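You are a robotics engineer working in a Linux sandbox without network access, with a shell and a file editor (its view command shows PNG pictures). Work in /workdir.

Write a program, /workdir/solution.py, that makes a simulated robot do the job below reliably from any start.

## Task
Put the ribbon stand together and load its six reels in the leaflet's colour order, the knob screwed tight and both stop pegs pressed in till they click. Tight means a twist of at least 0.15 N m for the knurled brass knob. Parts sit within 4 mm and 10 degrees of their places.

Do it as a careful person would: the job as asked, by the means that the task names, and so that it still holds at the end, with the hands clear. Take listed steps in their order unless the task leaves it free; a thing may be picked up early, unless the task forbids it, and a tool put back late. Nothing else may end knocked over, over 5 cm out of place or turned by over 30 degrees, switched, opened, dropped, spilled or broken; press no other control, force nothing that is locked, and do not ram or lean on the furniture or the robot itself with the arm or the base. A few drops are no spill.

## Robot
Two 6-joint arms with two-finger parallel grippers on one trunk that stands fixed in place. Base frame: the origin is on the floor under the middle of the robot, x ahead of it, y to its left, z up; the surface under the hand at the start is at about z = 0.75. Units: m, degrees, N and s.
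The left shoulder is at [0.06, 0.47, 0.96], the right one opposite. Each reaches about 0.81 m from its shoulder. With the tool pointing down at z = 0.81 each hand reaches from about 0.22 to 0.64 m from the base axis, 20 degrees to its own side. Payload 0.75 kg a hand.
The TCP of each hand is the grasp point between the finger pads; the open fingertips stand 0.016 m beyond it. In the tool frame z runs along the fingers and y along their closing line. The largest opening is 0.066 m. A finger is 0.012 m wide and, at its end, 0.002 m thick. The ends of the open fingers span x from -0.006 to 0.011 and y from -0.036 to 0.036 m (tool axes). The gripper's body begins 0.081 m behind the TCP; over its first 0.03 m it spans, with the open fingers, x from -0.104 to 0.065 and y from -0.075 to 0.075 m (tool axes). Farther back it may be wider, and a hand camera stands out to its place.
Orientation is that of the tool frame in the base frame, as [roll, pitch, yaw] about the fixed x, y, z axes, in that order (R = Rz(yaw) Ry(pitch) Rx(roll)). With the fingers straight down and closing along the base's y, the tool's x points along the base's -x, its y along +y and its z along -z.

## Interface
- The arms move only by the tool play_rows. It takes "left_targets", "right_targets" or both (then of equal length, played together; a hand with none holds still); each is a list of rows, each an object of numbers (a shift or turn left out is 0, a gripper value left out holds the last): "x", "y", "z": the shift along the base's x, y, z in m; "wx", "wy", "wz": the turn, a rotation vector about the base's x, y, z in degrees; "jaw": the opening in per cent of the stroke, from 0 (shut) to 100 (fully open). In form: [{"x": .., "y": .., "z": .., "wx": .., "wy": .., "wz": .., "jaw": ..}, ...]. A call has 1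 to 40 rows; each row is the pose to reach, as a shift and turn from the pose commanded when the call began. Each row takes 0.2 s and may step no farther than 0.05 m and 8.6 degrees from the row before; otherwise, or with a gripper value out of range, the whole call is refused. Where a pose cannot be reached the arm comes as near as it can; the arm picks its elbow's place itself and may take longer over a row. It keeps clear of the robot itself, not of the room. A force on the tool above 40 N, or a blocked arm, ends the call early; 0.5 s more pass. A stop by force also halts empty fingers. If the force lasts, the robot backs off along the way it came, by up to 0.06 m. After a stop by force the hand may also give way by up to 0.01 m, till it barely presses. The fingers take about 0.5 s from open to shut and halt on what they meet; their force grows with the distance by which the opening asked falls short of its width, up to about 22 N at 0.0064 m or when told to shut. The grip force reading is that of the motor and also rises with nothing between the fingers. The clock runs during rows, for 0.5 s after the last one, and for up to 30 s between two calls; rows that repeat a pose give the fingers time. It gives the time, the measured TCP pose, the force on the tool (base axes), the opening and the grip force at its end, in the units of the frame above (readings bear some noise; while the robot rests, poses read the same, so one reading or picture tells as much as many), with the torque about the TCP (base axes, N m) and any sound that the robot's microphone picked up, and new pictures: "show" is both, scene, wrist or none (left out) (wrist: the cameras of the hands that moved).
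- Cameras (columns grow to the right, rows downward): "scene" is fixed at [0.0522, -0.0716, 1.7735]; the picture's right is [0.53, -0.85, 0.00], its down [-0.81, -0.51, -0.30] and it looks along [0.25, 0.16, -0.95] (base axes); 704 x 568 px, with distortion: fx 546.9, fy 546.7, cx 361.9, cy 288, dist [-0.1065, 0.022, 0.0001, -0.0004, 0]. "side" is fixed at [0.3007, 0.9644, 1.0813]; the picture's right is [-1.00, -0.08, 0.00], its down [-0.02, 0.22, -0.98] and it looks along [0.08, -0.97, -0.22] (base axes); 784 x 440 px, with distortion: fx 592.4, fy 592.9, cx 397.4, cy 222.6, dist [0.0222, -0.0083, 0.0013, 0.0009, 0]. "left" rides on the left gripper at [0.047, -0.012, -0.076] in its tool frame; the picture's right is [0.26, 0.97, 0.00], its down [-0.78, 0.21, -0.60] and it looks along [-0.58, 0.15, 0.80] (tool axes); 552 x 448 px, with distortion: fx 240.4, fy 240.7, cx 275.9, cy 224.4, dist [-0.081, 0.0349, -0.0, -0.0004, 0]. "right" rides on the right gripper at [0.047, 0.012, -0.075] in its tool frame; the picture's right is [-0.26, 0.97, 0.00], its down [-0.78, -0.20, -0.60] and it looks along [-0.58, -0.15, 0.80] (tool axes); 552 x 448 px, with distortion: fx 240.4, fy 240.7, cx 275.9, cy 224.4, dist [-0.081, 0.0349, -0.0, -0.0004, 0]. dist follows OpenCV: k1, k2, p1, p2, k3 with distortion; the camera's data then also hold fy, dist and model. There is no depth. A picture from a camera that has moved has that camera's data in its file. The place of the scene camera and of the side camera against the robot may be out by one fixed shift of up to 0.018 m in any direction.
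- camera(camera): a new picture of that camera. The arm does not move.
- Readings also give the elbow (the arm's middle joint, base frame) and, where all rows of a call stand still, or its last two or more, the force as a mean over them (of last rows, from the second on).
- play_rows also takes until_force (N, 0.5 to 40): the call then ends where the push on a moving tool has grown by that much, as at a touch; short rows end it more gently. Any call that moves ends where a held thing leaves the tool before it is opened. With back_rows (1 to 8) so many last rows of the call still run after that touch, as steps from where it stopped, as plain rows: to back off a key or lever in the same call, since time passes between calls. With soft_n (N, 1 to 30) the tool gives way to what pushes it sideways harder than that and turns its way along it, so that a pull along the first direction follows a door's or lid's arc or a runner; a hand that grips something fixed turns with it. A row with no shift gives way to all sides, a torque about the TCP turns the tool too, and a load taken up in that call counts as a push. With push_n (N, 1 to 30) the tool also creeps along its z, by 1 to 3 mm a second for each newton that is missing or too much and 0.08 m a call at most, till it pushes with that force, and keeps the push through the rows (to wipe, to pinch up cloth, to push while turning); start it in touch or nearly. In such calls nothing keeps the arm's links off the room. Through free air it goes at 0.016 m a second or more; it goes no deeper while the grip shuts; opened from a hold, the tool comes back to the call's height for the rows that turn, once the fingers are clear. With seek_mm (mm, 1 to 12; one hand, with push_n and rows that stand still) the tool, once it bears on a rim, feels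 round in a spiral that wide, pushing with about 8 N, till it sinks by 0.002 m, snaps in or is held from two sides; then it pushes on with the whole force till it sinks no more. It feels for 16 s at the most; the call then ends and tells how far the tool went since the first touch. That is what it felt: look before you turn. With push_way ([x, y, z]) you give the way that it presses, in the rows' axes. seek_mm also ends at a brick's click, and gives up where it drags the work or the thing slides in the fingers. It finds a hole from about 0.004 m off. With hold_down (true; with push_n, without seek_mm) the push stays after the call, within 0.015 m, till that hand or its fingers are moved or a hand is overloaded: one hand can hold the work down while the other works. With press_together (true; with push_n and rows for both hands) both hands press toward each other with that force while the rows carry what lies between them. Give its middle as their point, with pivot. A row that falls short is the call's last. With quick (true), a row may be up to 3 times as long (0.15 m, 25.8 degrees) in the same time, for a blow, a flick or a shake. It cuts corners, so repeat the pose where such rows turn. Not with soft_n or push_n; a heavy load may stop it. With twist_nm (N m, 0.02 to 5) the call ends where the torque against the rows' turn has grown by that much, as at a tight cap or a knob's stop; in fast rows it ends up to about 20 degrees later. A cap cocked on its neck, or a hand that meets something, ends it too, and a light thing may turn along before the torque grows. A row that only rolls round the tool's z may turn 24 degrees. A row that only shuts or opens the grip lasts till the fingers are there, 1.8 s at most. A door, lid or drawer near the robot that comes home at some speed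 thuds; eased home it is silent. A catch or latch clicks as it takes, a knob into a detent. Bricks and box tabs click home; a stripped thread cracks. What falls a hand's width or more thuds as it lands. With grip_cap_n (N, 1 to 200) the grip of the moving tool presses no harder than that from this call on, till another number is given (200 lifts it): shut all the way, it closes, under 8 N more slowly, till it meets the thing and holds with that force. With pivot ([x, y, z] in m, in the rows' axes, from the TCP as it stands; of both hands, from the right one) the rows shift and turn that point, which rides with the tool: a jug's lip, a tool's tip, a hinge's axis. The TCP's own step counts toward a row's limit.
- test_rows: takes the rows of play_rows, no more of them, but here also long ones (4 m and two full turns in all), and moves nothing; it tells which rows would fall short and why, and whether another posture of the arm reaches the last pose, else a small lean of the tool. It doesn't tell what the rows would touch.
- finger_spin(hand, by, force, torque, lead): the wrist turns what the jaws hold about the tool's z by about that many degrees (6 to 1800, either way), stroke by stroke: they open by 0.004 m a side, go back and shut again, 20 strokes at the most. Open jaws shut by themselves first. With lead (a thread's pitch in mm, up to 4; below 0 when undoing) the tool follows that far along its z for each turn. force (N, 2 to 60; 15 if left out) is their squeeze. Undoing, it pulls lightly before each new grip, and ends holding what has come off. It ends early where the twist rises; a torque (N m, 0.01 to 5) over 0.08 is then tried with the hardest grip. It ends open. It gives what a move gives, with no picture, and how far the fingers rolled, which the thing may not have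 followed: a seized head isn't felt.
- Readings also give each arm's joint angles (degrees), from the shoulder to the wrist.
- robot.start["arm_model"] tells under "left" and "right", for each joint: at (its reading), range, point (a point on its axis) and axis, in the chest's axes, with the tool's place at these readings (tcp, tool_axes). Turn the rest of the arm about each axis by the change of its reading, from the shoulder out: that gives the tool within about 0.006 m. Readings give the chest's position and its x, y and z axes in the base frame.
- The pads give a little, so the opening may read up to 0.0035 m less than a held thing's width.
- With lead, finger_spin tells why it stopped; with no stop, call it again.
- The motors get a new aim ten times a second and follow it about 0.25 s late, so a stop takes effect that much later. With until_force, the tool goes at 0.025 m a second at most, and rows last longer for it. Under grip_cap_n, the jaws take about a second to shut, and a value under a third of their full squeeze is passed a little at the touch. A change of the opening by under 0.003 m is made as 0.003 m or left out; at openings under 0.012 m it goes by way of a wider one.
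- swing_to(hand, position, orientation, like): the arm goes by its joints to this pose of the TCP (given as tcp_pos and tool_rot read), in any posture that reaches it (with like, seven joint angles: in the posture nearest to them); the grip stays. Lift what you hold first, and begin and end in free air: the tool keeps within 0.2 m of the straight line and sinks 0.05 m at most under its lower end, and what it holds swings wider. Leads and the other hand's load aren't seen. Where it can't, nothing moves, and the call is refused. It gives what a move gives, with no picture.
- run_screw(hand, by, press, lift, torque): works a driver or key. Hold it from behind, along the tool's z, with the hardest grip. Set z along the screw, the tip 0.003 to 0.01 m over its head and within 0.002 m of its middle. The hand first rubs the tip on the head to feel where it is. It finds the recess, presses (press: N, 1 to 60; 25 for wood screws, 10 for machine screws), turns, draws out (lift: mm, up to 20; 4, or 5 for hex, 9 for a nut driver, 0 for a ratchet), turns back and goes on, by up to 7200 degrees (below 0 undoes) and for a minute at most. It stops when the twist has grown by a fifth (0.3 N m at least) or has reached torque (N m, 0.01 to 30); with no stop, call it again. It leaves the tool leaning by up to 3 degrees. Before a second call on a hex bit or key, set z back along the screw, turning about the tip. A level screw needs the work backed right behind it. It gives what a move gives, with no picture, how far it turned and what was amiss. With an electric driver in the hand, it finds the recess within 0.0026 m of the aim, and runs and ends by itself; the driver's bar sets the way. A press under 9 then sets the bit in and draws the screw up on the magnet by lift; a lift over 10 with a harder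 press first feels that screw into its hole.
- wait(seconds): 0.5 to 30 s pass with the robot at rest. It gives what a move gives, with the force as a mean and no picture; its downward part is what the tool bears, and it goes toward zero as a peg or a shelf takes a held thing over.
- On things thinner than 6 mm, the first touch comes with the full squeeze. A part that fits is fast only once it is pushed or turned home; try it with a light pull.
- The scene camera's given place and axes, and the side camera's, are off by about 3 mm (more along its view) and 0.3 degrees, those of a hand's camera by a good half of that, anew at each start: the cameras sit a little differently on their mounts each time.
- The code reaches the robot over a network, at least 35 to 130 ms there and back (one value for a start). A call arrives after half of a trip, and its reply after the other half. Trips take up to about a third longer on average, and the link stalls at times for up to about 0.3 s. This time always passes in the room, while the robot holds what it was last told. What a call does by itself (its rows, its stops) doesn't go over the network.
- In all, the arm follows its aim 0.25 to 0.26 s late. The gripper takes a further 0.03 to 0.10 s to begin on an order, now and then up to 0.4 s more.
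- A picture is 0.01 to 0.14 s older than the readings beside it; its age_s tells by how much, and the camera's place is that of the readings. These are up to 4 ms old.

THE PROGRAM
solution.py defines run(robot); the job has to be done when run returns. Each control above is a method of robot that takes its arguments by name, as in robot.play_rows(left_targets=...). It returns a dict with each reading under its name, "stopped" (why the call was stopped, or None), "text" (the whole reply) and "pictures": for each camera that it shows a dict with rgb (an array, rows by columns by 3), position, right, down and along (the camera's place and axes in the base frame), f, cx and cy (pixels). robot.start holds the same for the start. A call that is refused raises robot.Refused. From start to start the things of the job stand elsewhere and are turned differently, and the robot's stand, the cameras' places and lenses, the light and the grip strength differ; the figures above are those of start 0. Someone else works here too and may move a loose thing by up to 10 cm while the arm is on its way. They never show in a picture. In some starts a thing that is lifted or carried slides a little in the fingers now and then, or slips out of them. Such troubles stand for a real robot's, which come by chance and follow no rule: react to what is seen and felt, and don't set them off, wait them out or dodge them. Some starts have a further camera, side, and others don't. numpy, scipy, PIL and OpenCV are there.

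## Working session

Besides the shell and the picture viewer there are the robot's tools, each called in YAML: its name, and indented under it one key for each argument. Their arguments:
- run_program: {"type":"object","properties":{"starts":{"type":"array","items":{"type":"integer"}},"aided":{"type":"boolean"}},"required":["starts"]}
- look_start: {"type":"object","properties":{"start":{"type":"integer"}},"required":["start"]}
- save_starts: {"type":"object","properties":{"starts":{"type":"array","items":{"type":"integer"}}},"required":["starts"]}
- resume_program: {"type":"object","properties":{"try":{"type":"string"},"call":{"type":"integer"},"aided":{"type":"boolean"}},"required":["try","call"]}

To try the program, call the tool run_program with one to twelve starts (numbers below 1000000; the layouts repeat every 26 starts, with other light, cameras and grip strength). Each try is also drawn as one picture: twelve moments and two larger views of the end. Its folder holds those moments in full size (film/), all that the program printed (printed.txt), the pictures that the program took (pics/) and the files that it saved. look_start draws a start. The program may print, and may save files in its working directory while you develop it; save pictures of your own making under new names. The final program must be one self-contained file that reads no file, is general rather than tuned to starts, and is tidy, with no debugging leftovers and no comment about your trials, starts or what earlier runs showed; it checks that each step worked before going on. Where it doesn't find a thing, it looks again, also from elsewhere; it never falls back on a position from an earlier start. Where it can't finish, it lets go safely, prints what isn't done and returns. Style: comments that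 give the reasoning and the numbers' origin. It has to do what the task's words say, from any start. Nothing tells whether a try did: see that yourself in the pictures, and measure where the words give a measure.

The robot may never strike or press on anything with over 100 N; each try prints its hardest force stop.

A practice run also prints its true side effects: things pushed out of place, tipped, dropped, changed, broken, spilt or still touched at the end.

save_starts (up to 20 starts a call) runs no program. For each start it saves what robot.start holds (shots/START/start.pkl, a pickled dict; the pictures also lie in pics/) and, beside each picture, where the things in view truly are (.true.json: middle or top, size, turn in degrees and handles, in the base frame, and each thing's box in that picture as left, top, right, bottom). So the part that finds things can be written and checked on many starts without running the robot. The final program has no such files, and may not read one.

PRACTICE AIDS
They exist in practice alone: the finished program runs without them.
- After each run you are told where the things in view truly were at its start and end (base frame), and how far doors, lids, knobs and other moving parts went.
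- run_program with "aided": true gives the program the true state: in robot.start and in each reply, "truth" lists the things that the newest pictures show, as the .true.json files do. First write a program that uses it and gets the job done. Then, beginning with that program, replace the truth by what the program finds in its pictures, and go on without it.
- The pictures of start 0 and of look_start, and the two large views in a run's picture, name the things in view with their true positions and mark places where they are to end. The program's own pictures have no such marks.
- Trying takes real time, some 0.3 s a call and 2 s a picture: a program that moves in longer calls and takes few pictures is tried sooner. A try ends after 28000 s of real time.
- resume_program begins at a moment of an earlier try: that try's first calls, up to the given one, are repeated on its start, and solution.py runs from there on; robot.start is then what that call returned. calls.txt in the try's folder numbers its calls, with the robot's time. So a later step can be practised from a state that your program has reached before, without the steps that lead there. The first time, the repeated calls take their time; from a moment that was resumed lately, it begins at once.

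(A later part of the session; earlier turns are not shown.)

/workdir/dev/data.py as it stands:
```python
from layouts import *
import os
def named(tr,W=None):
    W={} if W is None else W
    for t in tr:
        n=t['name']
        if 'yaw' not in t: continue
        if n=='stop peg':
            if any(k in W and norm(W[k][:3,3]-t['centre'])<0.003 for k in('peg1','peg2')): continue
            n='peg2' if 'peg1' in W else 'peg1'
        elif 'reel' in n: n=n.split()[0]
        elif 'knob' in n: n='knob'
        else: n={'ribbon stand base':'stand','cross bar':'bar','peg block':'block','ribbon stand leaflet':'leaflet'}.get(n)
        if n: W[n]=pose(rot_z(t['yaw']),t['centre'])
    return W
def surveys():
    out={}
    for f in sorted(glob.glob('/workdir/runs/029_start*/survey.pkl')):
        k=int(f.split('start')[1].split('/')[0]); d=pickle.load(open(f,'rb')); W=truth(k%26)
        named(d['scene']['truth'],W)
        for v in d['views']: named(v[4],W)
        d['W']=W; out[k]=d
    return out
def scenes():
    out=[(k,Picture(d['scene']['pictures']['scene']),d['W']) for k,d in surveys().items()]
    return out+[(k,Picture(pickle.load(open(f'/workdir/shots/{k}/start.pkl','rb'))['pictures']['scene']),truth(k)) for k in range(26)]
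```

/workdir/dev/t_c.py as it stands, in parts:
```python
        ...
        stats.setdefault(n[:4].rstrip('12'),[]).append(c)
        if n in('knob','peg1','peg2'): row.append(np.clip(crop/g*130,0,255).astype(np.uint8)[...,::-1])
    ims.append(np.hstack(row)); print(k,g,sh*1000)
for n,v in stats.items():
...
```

View /workdir/v/a.png

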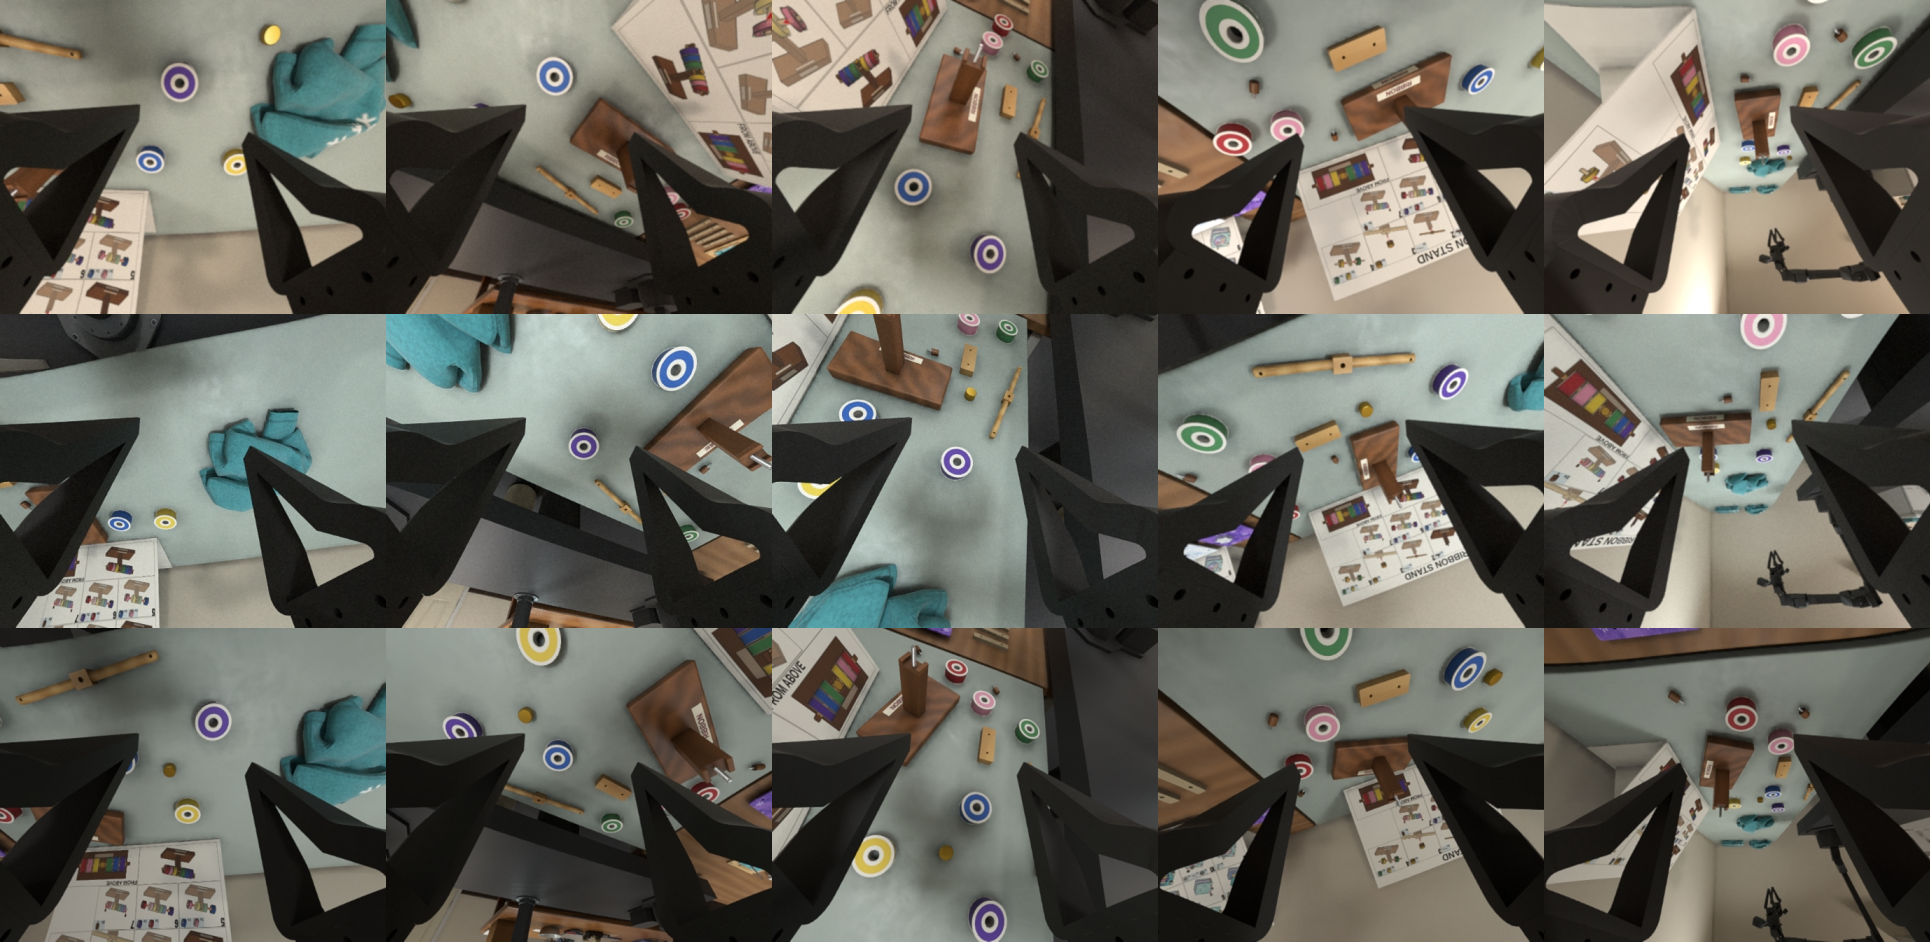

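```bash
cd /workdir && sed -i 's/astype(np.uint8)\[...,::-1\])/astype(np.uint8)[:120,:120,::-1])/; s/; print(k,g,sh\*1000)//' dev/t_c.py && python3 dev/t_c.py
```

```text
purple rgb [0.71 0.52 1.1 ] lo [ 0.26  0.68 -0.44] med [ 0.29  0.75 -0.27] hi [ 0.35  0.84 -0.23]
white rgb [1.49 1.41 1.42] lo [-0.04 -0.38  0.11] med [0.06 0.01 0.38] hi [0.25 0.1  0.55]
share rgb [1. 1. 1.] lo [ 0.    0.   -0.99] med [0.   0.   0.02] hi [0.   0.   0.02]
blue rgb [0.48 0.69 1.23] lo [-0.39  0.51 -0.38] med [-0.38  0.55 -0.28] hi [-0.32  0.6  -0.21]
green rgb [0.51 0.78 0.55] lo [-0.45 -0.38 -0.67] med [-0.42 -0.34 -0.48] hi [-0.38 -0.29 -0.3 ]
yellow rgb [1.3  1.14 0.63] lo [ 0.05 -0.84 -0.38] med [ 0.08 -0.57 -0.02] hi [ 0.19 -0.11  0.15]
pink rgb [1.14 0.87 0.96] lo [-0.   -0.03 -0.51] med [ 0.26  0.09 -0.  ] hi [0.44 0.21 0.23]
red rgb [1.03 0.34 0.38] lo [ 0.93  0.06 -0.81] med [ 1.03  0.09 -0.62] hi [ 1.11  0.14 -0.44]
knob rgb [1.05 0.78 0.25] lo [ 0.05 -1.17 -0.78] med [ 0.29 -1.04 -0.49] hi [ 0.36 -0.12  0.53]
peg rgb [0.69 0.48 0.37] lo [ 0.34 -0.34 -0.91] med [ 0.35 -0.26 -0.65] hi [ 0.41 -0.22 -0.46]
bloc rgb [1.23 0.94 0.64] lo [ 0.25 -0.41 -0.14] med [ 0.26 -0.38 -0.08] hi [ 0.31 -0.29 -0.03]
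bar rgb [1.15 0.92 0.68] lo [ 0.15 -0.38 -0.36] med [ 0.24 -0.33 -0.09] hi [ 0.29 -0.2   0.06]
stan rgb [0.7  0.5  0.41] lo [ 0.23 -0.27 -0.71] med [ 0.33 -0.19 -0.6 ] hi [ 0.37 -0.1  -0.24]
```

View /workdir/v/a.png

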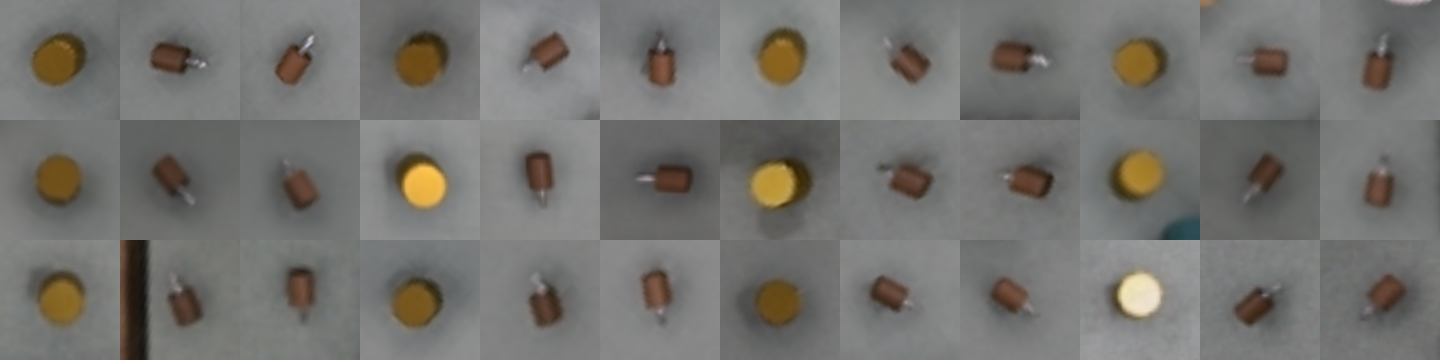

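```bash
cd /workdir; for r in 020 021; do echo == $r; tail -22 runs/${r}_start24/printed.txt | cut -c1-210; done; cat exp/e9.py | head -20
```

```text
== 020
140.8 -0.23 tq [0.11, 0.37, 0.05] F [8.8, -5.2, 1.3] rel -135.0 stand 78.0 [-0.61  0.11 14.9 ]
116.7 -0.18 tq [0.18, 0.25, 0.06] F [5.5, -4.8, 1.6] rel -159.0 stand 78.0 [-0.63  0.17 15.12]
112.8 -0.27 tq [0.14, 0.17, 0.01] F [3.2, -2.9, 0.4] rel -163.0 stand 78.0 [-0.62  0.18 15.18]
108.5 0.0 tq [0.23, 0.25, 0.05] F [5.5, -5.1, -0.1] rel -167.0 stand 78.0 [-0.48  0.06 14.89]
104.9 -0.35 tq [0.03, 0.03, 0.03] F [-0.6, -0.5, -0.1] rel -171.0 stand 78.0 [-0.45  0.09 14.83]
100.8 -0.3 tq [0.13, 0.18, 0.02] F [3.5, -2.3, 0.6] rel -175.0 stand 78.0 [-0.51  0.15 14.91]
96.9 -0.34 tq [0.26, 0.32, 0.05] F [4.7, -3.7, 0.6] rel -179.0 stand 78.0 [-0.51  0.17 14.96]
92.9 -0.38 tq [0.14, 0.13, 0.02] F [3.2, -2.8, 0.1] rel 177.0 stand 78.0 [-0.57  0.2  15.12]
88.6 -0.03 tq [0.13, 0.07, 0.04] F [1.3, -2.0, 0.0] rel 172.0 stand 78.0 [-0.56  0.16 15.14]
85.0 -0.45 tq [-0.06, 0.05, 0.07] F [-0.9, 0.0, -0.6] rel 169.0 stand 78.0 [-1.14  0.4  15.8 ]
81.0 -0.46 tq [0.2, 0.29, 0.05] F [3.9, -3.7, -0.8] rel 165.0 stand 78.0 [-0.44  0.11 14.91]
76.6 -0.1 tq [0.15, 0.07, 0.04] F [-0.8, -1.2, -0.7] rel 160.0 stand 78.0 [-0.44  0.06 14.92]
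72.8 -0.27 tq [0.04, -0.05, 0.04] F [-1.3, -0.9, -0.4] rel 157.0 stand 78.0 [-0.44  0.08 14.89]
68.6 -0.08 tq [0.06, -0.07, 0.02] F [-1.7, -0.7, -0.8] rel 152.0 stand 78.0 [-0.45  0.05 14.95]
65.0 -0.47 tq [0.06, 0.36, 0.08] F [4.7, -3.0, 0.4] rel 149.0 stand 78.0 [-1.01  0.21 15.55]
60.9 -0.37 tq [0.01, -0.12, 0.04] F [-3.4, 2.6, -0.7] rel 145.0 stand 78.0 [-0.44  0.05 14.89]
56.9 -0.34 tq [0.03, -0.05, 0.03] F [-2.3, 1.7, 0.3] rel 141.0 stand 78.0 [-1.14  0.24 15.73]
53.0 -0.48 tq [-0.05, -0.08, 0.02] F [-3.4, 1.3, 1.1] rel 137.0 stand 78.0 [-1.12  0.23 15.75]
48.7 -0.16 tq [0.15, -0.01, 0.05] F [-0.6, -1.3, -0.3] rel 132.0 stand 78.0 [-0.48  0.1  15.04]
44.7 -0.13 tq [0.08, 0.08, 0.01] F [-1.1, 0.0, -0.4] rel 128.0 stand 78.0 [-1.24  0.25 15.93]
ribbon stand b [0.494, 0.206, 0.82] y78 t0 [0.75, 0.891] cross bar [0.495, 0.206, 0.873] y-102 t0 [0.865, 0.881] knurled brass  [0.494, 0.206, 0.891] y-154 t0 [0.882, 0.899]
ribbon stand b [0.494, 0.206, 0.82] y78 t0 [0.75, 0.891] cross bar [0.495, 0.206, 0.873] y-102 t0 [0.865, 0.881] knurled brass  [0.494, 0.206, 0.891] y-154 t0 [0.882, 0.899]
== 021
0.91 [ 0.53  0.36 13.39]
11   settle True in 2 [-0.17  0.02  0.02] 0.24
12 shut 0.88 [ 1.    0.02 12.55] rel 128.0 stand 78.0 [0.495, 0.206] knob [0.883, 0.9]
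85 220.6 tq [0.25, 0.45, 0.04] F [-2.2, 0.1, 17.1] 0.89 [ 0.82  0.2  12.5 ] rel 48.0 stand 78.0 [0.495, 0.205] knob [0.883, 0.9]
5 223.1 tq [0.03, 0.2, 0.06] F [-2.5, 1.0, 16.1] 0.92 [ 0.85 -0.02 12.09] rel -32.0 stand 78.0 [0.496, 0.205] knob [0.882, 0.9]
-74 225.6 tq [0.11, 0.31, 0.06] F [-7.0, 4.8, 13.2] 0.99 [ 1.01 -0.13 11.38] rel -112.0 stand 78.0 [0.495, 0.205] knob [0.882, 0.899]
-160 228.3 tq [0.0, 0.18, 0.06] F [-7.2, 3.9, 13.5] 0.70 [-1.83  0.58 14.69] rel 163.0 stand 78.0 [0.496, 0.205] knob [0.882, 0.899]
0.95 [ 0.02  0.89 10.63]
31   settle True in 4 [ 0.14 -0.33 -0.01] 0.39
32 shut 0.94 [ 0.11  0.08 13.24] rel 162.0 stand 78.0 [0.495, 0.205] knob [0.882, 0.899]
86 242.6 tq [-0.09, -0.12, 0.02] F [-12.3, 7.1, 7.8] 0.90 [-0.16  0.16 13.  ] rel 81.0 stand 78.0 [0.496, 0.205] knob [0.882, 0.899]
5 245.1 tq [0.14, 0.39, 0.06] F [1.4, 0.0, 18.3] 0.94 [ 0.21 -0.   12.33] rel 0.0 stand 78.0 [0.496, 0.205] knob [0.882, 0.899]
-74 247.6 tq [-0.07, -0.01, 0.25] F [-14.3, 8.5, 9.2] 1.00 [ 0.39 -0.08 11.92] rel -79.0 stand 78.0 [0.496, 0.205] knob [0.881, 0.898]
  [40 play_rows] stopped in row 9 (left hand): the held thing left the tool; the commanded pose is now the measured one ['stopped in row 9 (left hand): the held thing left the tool; the commanded pose is now th
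-147 250.5 tq [-0.11, -0.1, 0.08] F [-2.3, 1.6, -2.0] 0.00 [-8.72  1.92  9.52] rel -79.0 stand 75.0 [0.49, 0.206] knob [0.883, 0.902]
STOP 42
-150.0 252.6 tq [0.07, 0.31, 0.07] F [9.3, -5.2, 7.3] 0.00 [-14.61   0.53   8.58] rel -79.0 stand 75.0 [0.493, 0.205] knob [0.882, 0.9]
-153.9 253.8 tq [0.05, 0.26, 0.14] F [10.3, -6.6, 12.3] 0.00 [-18.21   0.69   9.42] rel -79.0 stand 75.0 [0.495, 0.205] knob [0.881, 0.899]
-157.5 255.1 tq [0.15, 0.38, 0.13] F [11.0, -6.9, 14.2] 0.00 [-19.04   1.26  11.14] rel -79.0 stand 75.0 [0.495, 0.205] knob [0.881, 0.899]
-161.4 256.4 tq [-0.07, 0.19, 0.17] F [9.2, -5.0, 13.5] 0.00 [-20.46   1.99  12.07] rel -79.0 stand 75.0 [0.495, 0.205] knob [0.881, 0.898]
rel -79.0 stand 75.0 [0.496, 0.205] knob [0.881, 0.898]
ribbon stand b [0.496, 0.205, 0.82] y75 t0 [0.75, 0.891] cross bar [0.496, 0.205, 0.873] y-105 t0 [0.865, 0.881] knurled brass  [0.496, 0.205, 0.889] y-4 t0 [0.881, 0.898]
def stroke(a,T,tip,way,length,size):
    q=a.posture(T); now=a.tool(q); probes=[a.tool(q+0.01*d) for d in np.eye(6)]
    J=np.array([np.concatenate([apply(P,tip)-apply(now,tip),rotvec(P[:3,:3]@now[:3,:3].T)]) for P in probes]).T/0.01
    w=np.random.default_rng(0).normal(0,1,(400,3)); w*=size/np.linalg.norm(w,axis=1)[:,None]
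    dq=np.linalg.solve(J,np.column_stack([np.tile(way*length,(400,1)),w]).T).T
    return dq[np.argmax((np.abs(dq[:,:5])/vec(.15,.25,.3,.45,.35)).min(1))]
def job(c,L,R):
    c.park(R); a=L; rng=np.random.default_rng(0); k=int(round(c.W['stand'][0,3]*1000))
    T={413:tool((0.42,0.12,0.99-0.03),-44),495:tool((0.40,0.22,0.96),-90,60,-90)@pose(rot_z(0)),528:tool((0.42,0.26,0.93),90,60,-90)}[k]
    T=shifted(T,(-0.06,0.08,0)) if k!=413 else shifted(T,(-0.03,0.03,0)); c.go(a,T); print(a.q)
    for mode,size,length in (('swing',1.2,0.004),('swing',0.7,0.003),('rows',1.2,0.004),('plain',0,0.004)):
        d=stroke(a,T,GRIP,-UP,length,size) if size else a.posture(shifted(T,-length*UP))-a.posture(T); print(mode,'stroke',d); E=[];F=[]
        for i in range(8):
            G=shifted(T,rng.normal(0,0.0007,3)); q=a.posture(G); lo,hi=a.band(q); fw=np.where(d>0,hi,lo); bw=np.where(d>0,lo,hi)
            mv=a.swing if mode!='rows' else (lambda cmd:a.play([(cmd+a.aim)/2,cmd,cmd]))
            mv(q-1.3*d+bw); mv(q+fw); e=(apply(a.tool(),GRIP)-apply(G,GRIP))*1000; E.append(e)
            mv(q+d+fw); F.append((apply(a.tool(),GRIP)-apply(G,GRIP))*1000+(0,0,length*1000))
        E=np.array(E);F=np.array(F); print('  above mean',E.mean(0),'sd',E.std(0),'| in mean',F.mean(0),'sd',F.std(0),'| diff sd',(F-E).std(0))
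```

```bash
cd /workdir && ls -la . src exp dev
```

```text
.:
total 100
drwxr-xr-x 11 agent agent  4096 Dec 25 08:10 .
drwxr-xr-x 22 root  root   4096 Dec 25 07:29 ..
drwxr-xr-x  2 agent agent  4096 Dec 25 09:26 __pycache__
drwxr-xr-x  2 agent agent  4096 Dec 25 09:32 dev
drwxr-xr-x  2 agent agent  4096 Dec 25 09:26 exp
drwxr-xr-x  2 agent agent  4096 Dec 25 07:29 pics
drwxr-xr-x 44 agent agent  4096 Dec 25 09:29 runs
drwxr-xr-x 28 agent agent  4096 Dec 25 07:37 shots
-rw-r--r--  1 agent agent 49474 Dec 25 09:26 solution.py
drwxr-xr-x  2 agent agent  4096 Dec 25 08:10 src
drwxr-xr-x  3 agent agent  4096 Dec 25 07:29 start0
drwxr-xr-x  2 agent agent  4096 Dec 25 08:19 v

dev:
total 96
drwxr-xr-x  2 agent agent 4096 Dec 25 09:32 .
drwxr-xr-x 11 agent agent 4096 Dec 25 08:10 ..
-rw-r--r--  1 agent agent 1006 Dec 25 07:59 a_e3.py
-rw-r--r--  1 agent agent 1370 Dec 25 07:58 a_e3b.py
-rw-r--r--  1 agent agent 1462 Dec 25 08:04 a_e4.py
-rw-r--r--  1 agent agent  619 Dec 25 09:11 a_tmp.py
-rwxr-xr-x  1 agent agent  181 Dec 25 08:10 build.sh
-rw-r--r--  1 agent agent 1775 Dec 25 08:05 c_fing.py
-rw-r--r--  1 agent agent 3050 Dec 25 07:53 c_parts.py
-rw-r--r--  1 agent agent  461 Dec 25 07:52 c_stand.py
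-rw-r--r--  1 agent agent  910 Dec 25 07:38 crops.py
-rw-r--r--  1 agent agent 1148 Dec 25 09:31 data.py
-rw-r--r--  1 agent agent 1958 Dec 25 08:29 layouts.py
-rw-r--r--  1 agent agent 2540 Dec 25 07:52 lib.py
-rw-r--r--  1 agent agent  603 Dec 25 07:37 mont.py
-rw-r--r--  1 agent agent 1106 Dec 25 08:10 shots.py
-rw-r--r--  1 agent agent 1961 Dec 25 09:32 t_c.py
-rw-r--r--  1 agent agent 1700 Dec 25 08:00 t_f.py
-rw-r--r--  1 agent agent  924 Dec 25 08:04 t_f2.py
-rw-r--r--  1 agent agent  658 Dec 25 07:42 t_kin.py
-rw-r--r--  1 agent agent  460 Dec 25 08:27 t_m.py
-rw-r--r--  1 agent agent  239 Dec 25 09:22 t_m2.py
-rw-r--r--  1 agent agent  503 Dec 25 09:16 t_p.py
-rw-r--r--  1 agent agent 1631 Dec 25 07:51 t_stand.py

exp:
total 100
drwxr-xr-x  2 agent agent 4096 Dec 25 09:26 .
drwxr-xr-x 11 agent agent 4096 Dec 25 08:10 ..
-rw-r--r--  1 agent agent 2356 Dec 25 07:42 common.py
-rw-r--r--  1 agent agent 1332 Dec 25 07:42 e1.py
-rw-r--r--  1 agent agent 2349 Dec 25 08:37 e10.py
-rw-r--r--  1 agent agent 2191 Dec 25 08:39 e11.py
-rw-r--r--  1 agent agent 1104 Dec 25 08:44 e12.py
-rw-r--r--  1 agent agent 1806 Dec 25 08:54 e13.py
-rw-r--r--  1 agent agent 1291 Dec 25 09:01 e14.py
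-rw-r--r--  1 agent agent 3795 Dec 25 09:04 e15.py
-rw-r--r--  1 agent agent 3091 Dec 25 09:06 e16.py
-rw-r--r--  1 agent agent 2522 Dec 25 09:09 e17.py
-rw-r--r--  1 agent agent 1601 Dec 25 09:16 e18.py
-rw-r--r--  1 agent agent  747 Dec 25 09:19 e19.py
-rw-r--r--  1 agent agent 1390 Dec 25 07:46 e2.py
-rw-r--r--  1 agent agent  642 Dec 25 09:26 e20.py
-rw-r--r--  1 agent agent 2214 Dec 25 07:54 e3.py
-rw-r--r--  1 agent agent 2315 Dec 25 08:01 e4.py
-rw-r--r--  1 agent agent 1996 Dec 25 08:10 e5.py
-rw-r--r--  1 agent agent 1287 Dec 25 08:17 e6.py
-rw-r--r--  1 agent agent 2500 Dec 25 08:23 e7.py
-rw-r--r--  1 agent agent 3266 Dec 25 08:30 e8.py
-rw-r--r--  1 agent agent 1641 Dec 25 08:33 e9.py
-rw-r--r--  1 agent agent 5734 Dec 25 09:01 lab.py

src:
total 56
drwxr-xr-x  2 agent agent  4096 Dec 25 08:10 .
drwxr-xr-x 11 agent agent  4096 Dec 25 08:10 ..
-rw-r--r--  1 agent agent  4732 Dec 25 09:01 a_geom.py
-rw-r--r--  1 agent agent 16168 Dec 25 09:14 b_fit.py
-rw-r--r--  1 agent agent  5860 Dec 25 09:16 c_parts.py
-rw-r--r--  1 agent agent 16338 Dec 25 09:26 d_arm.py
```

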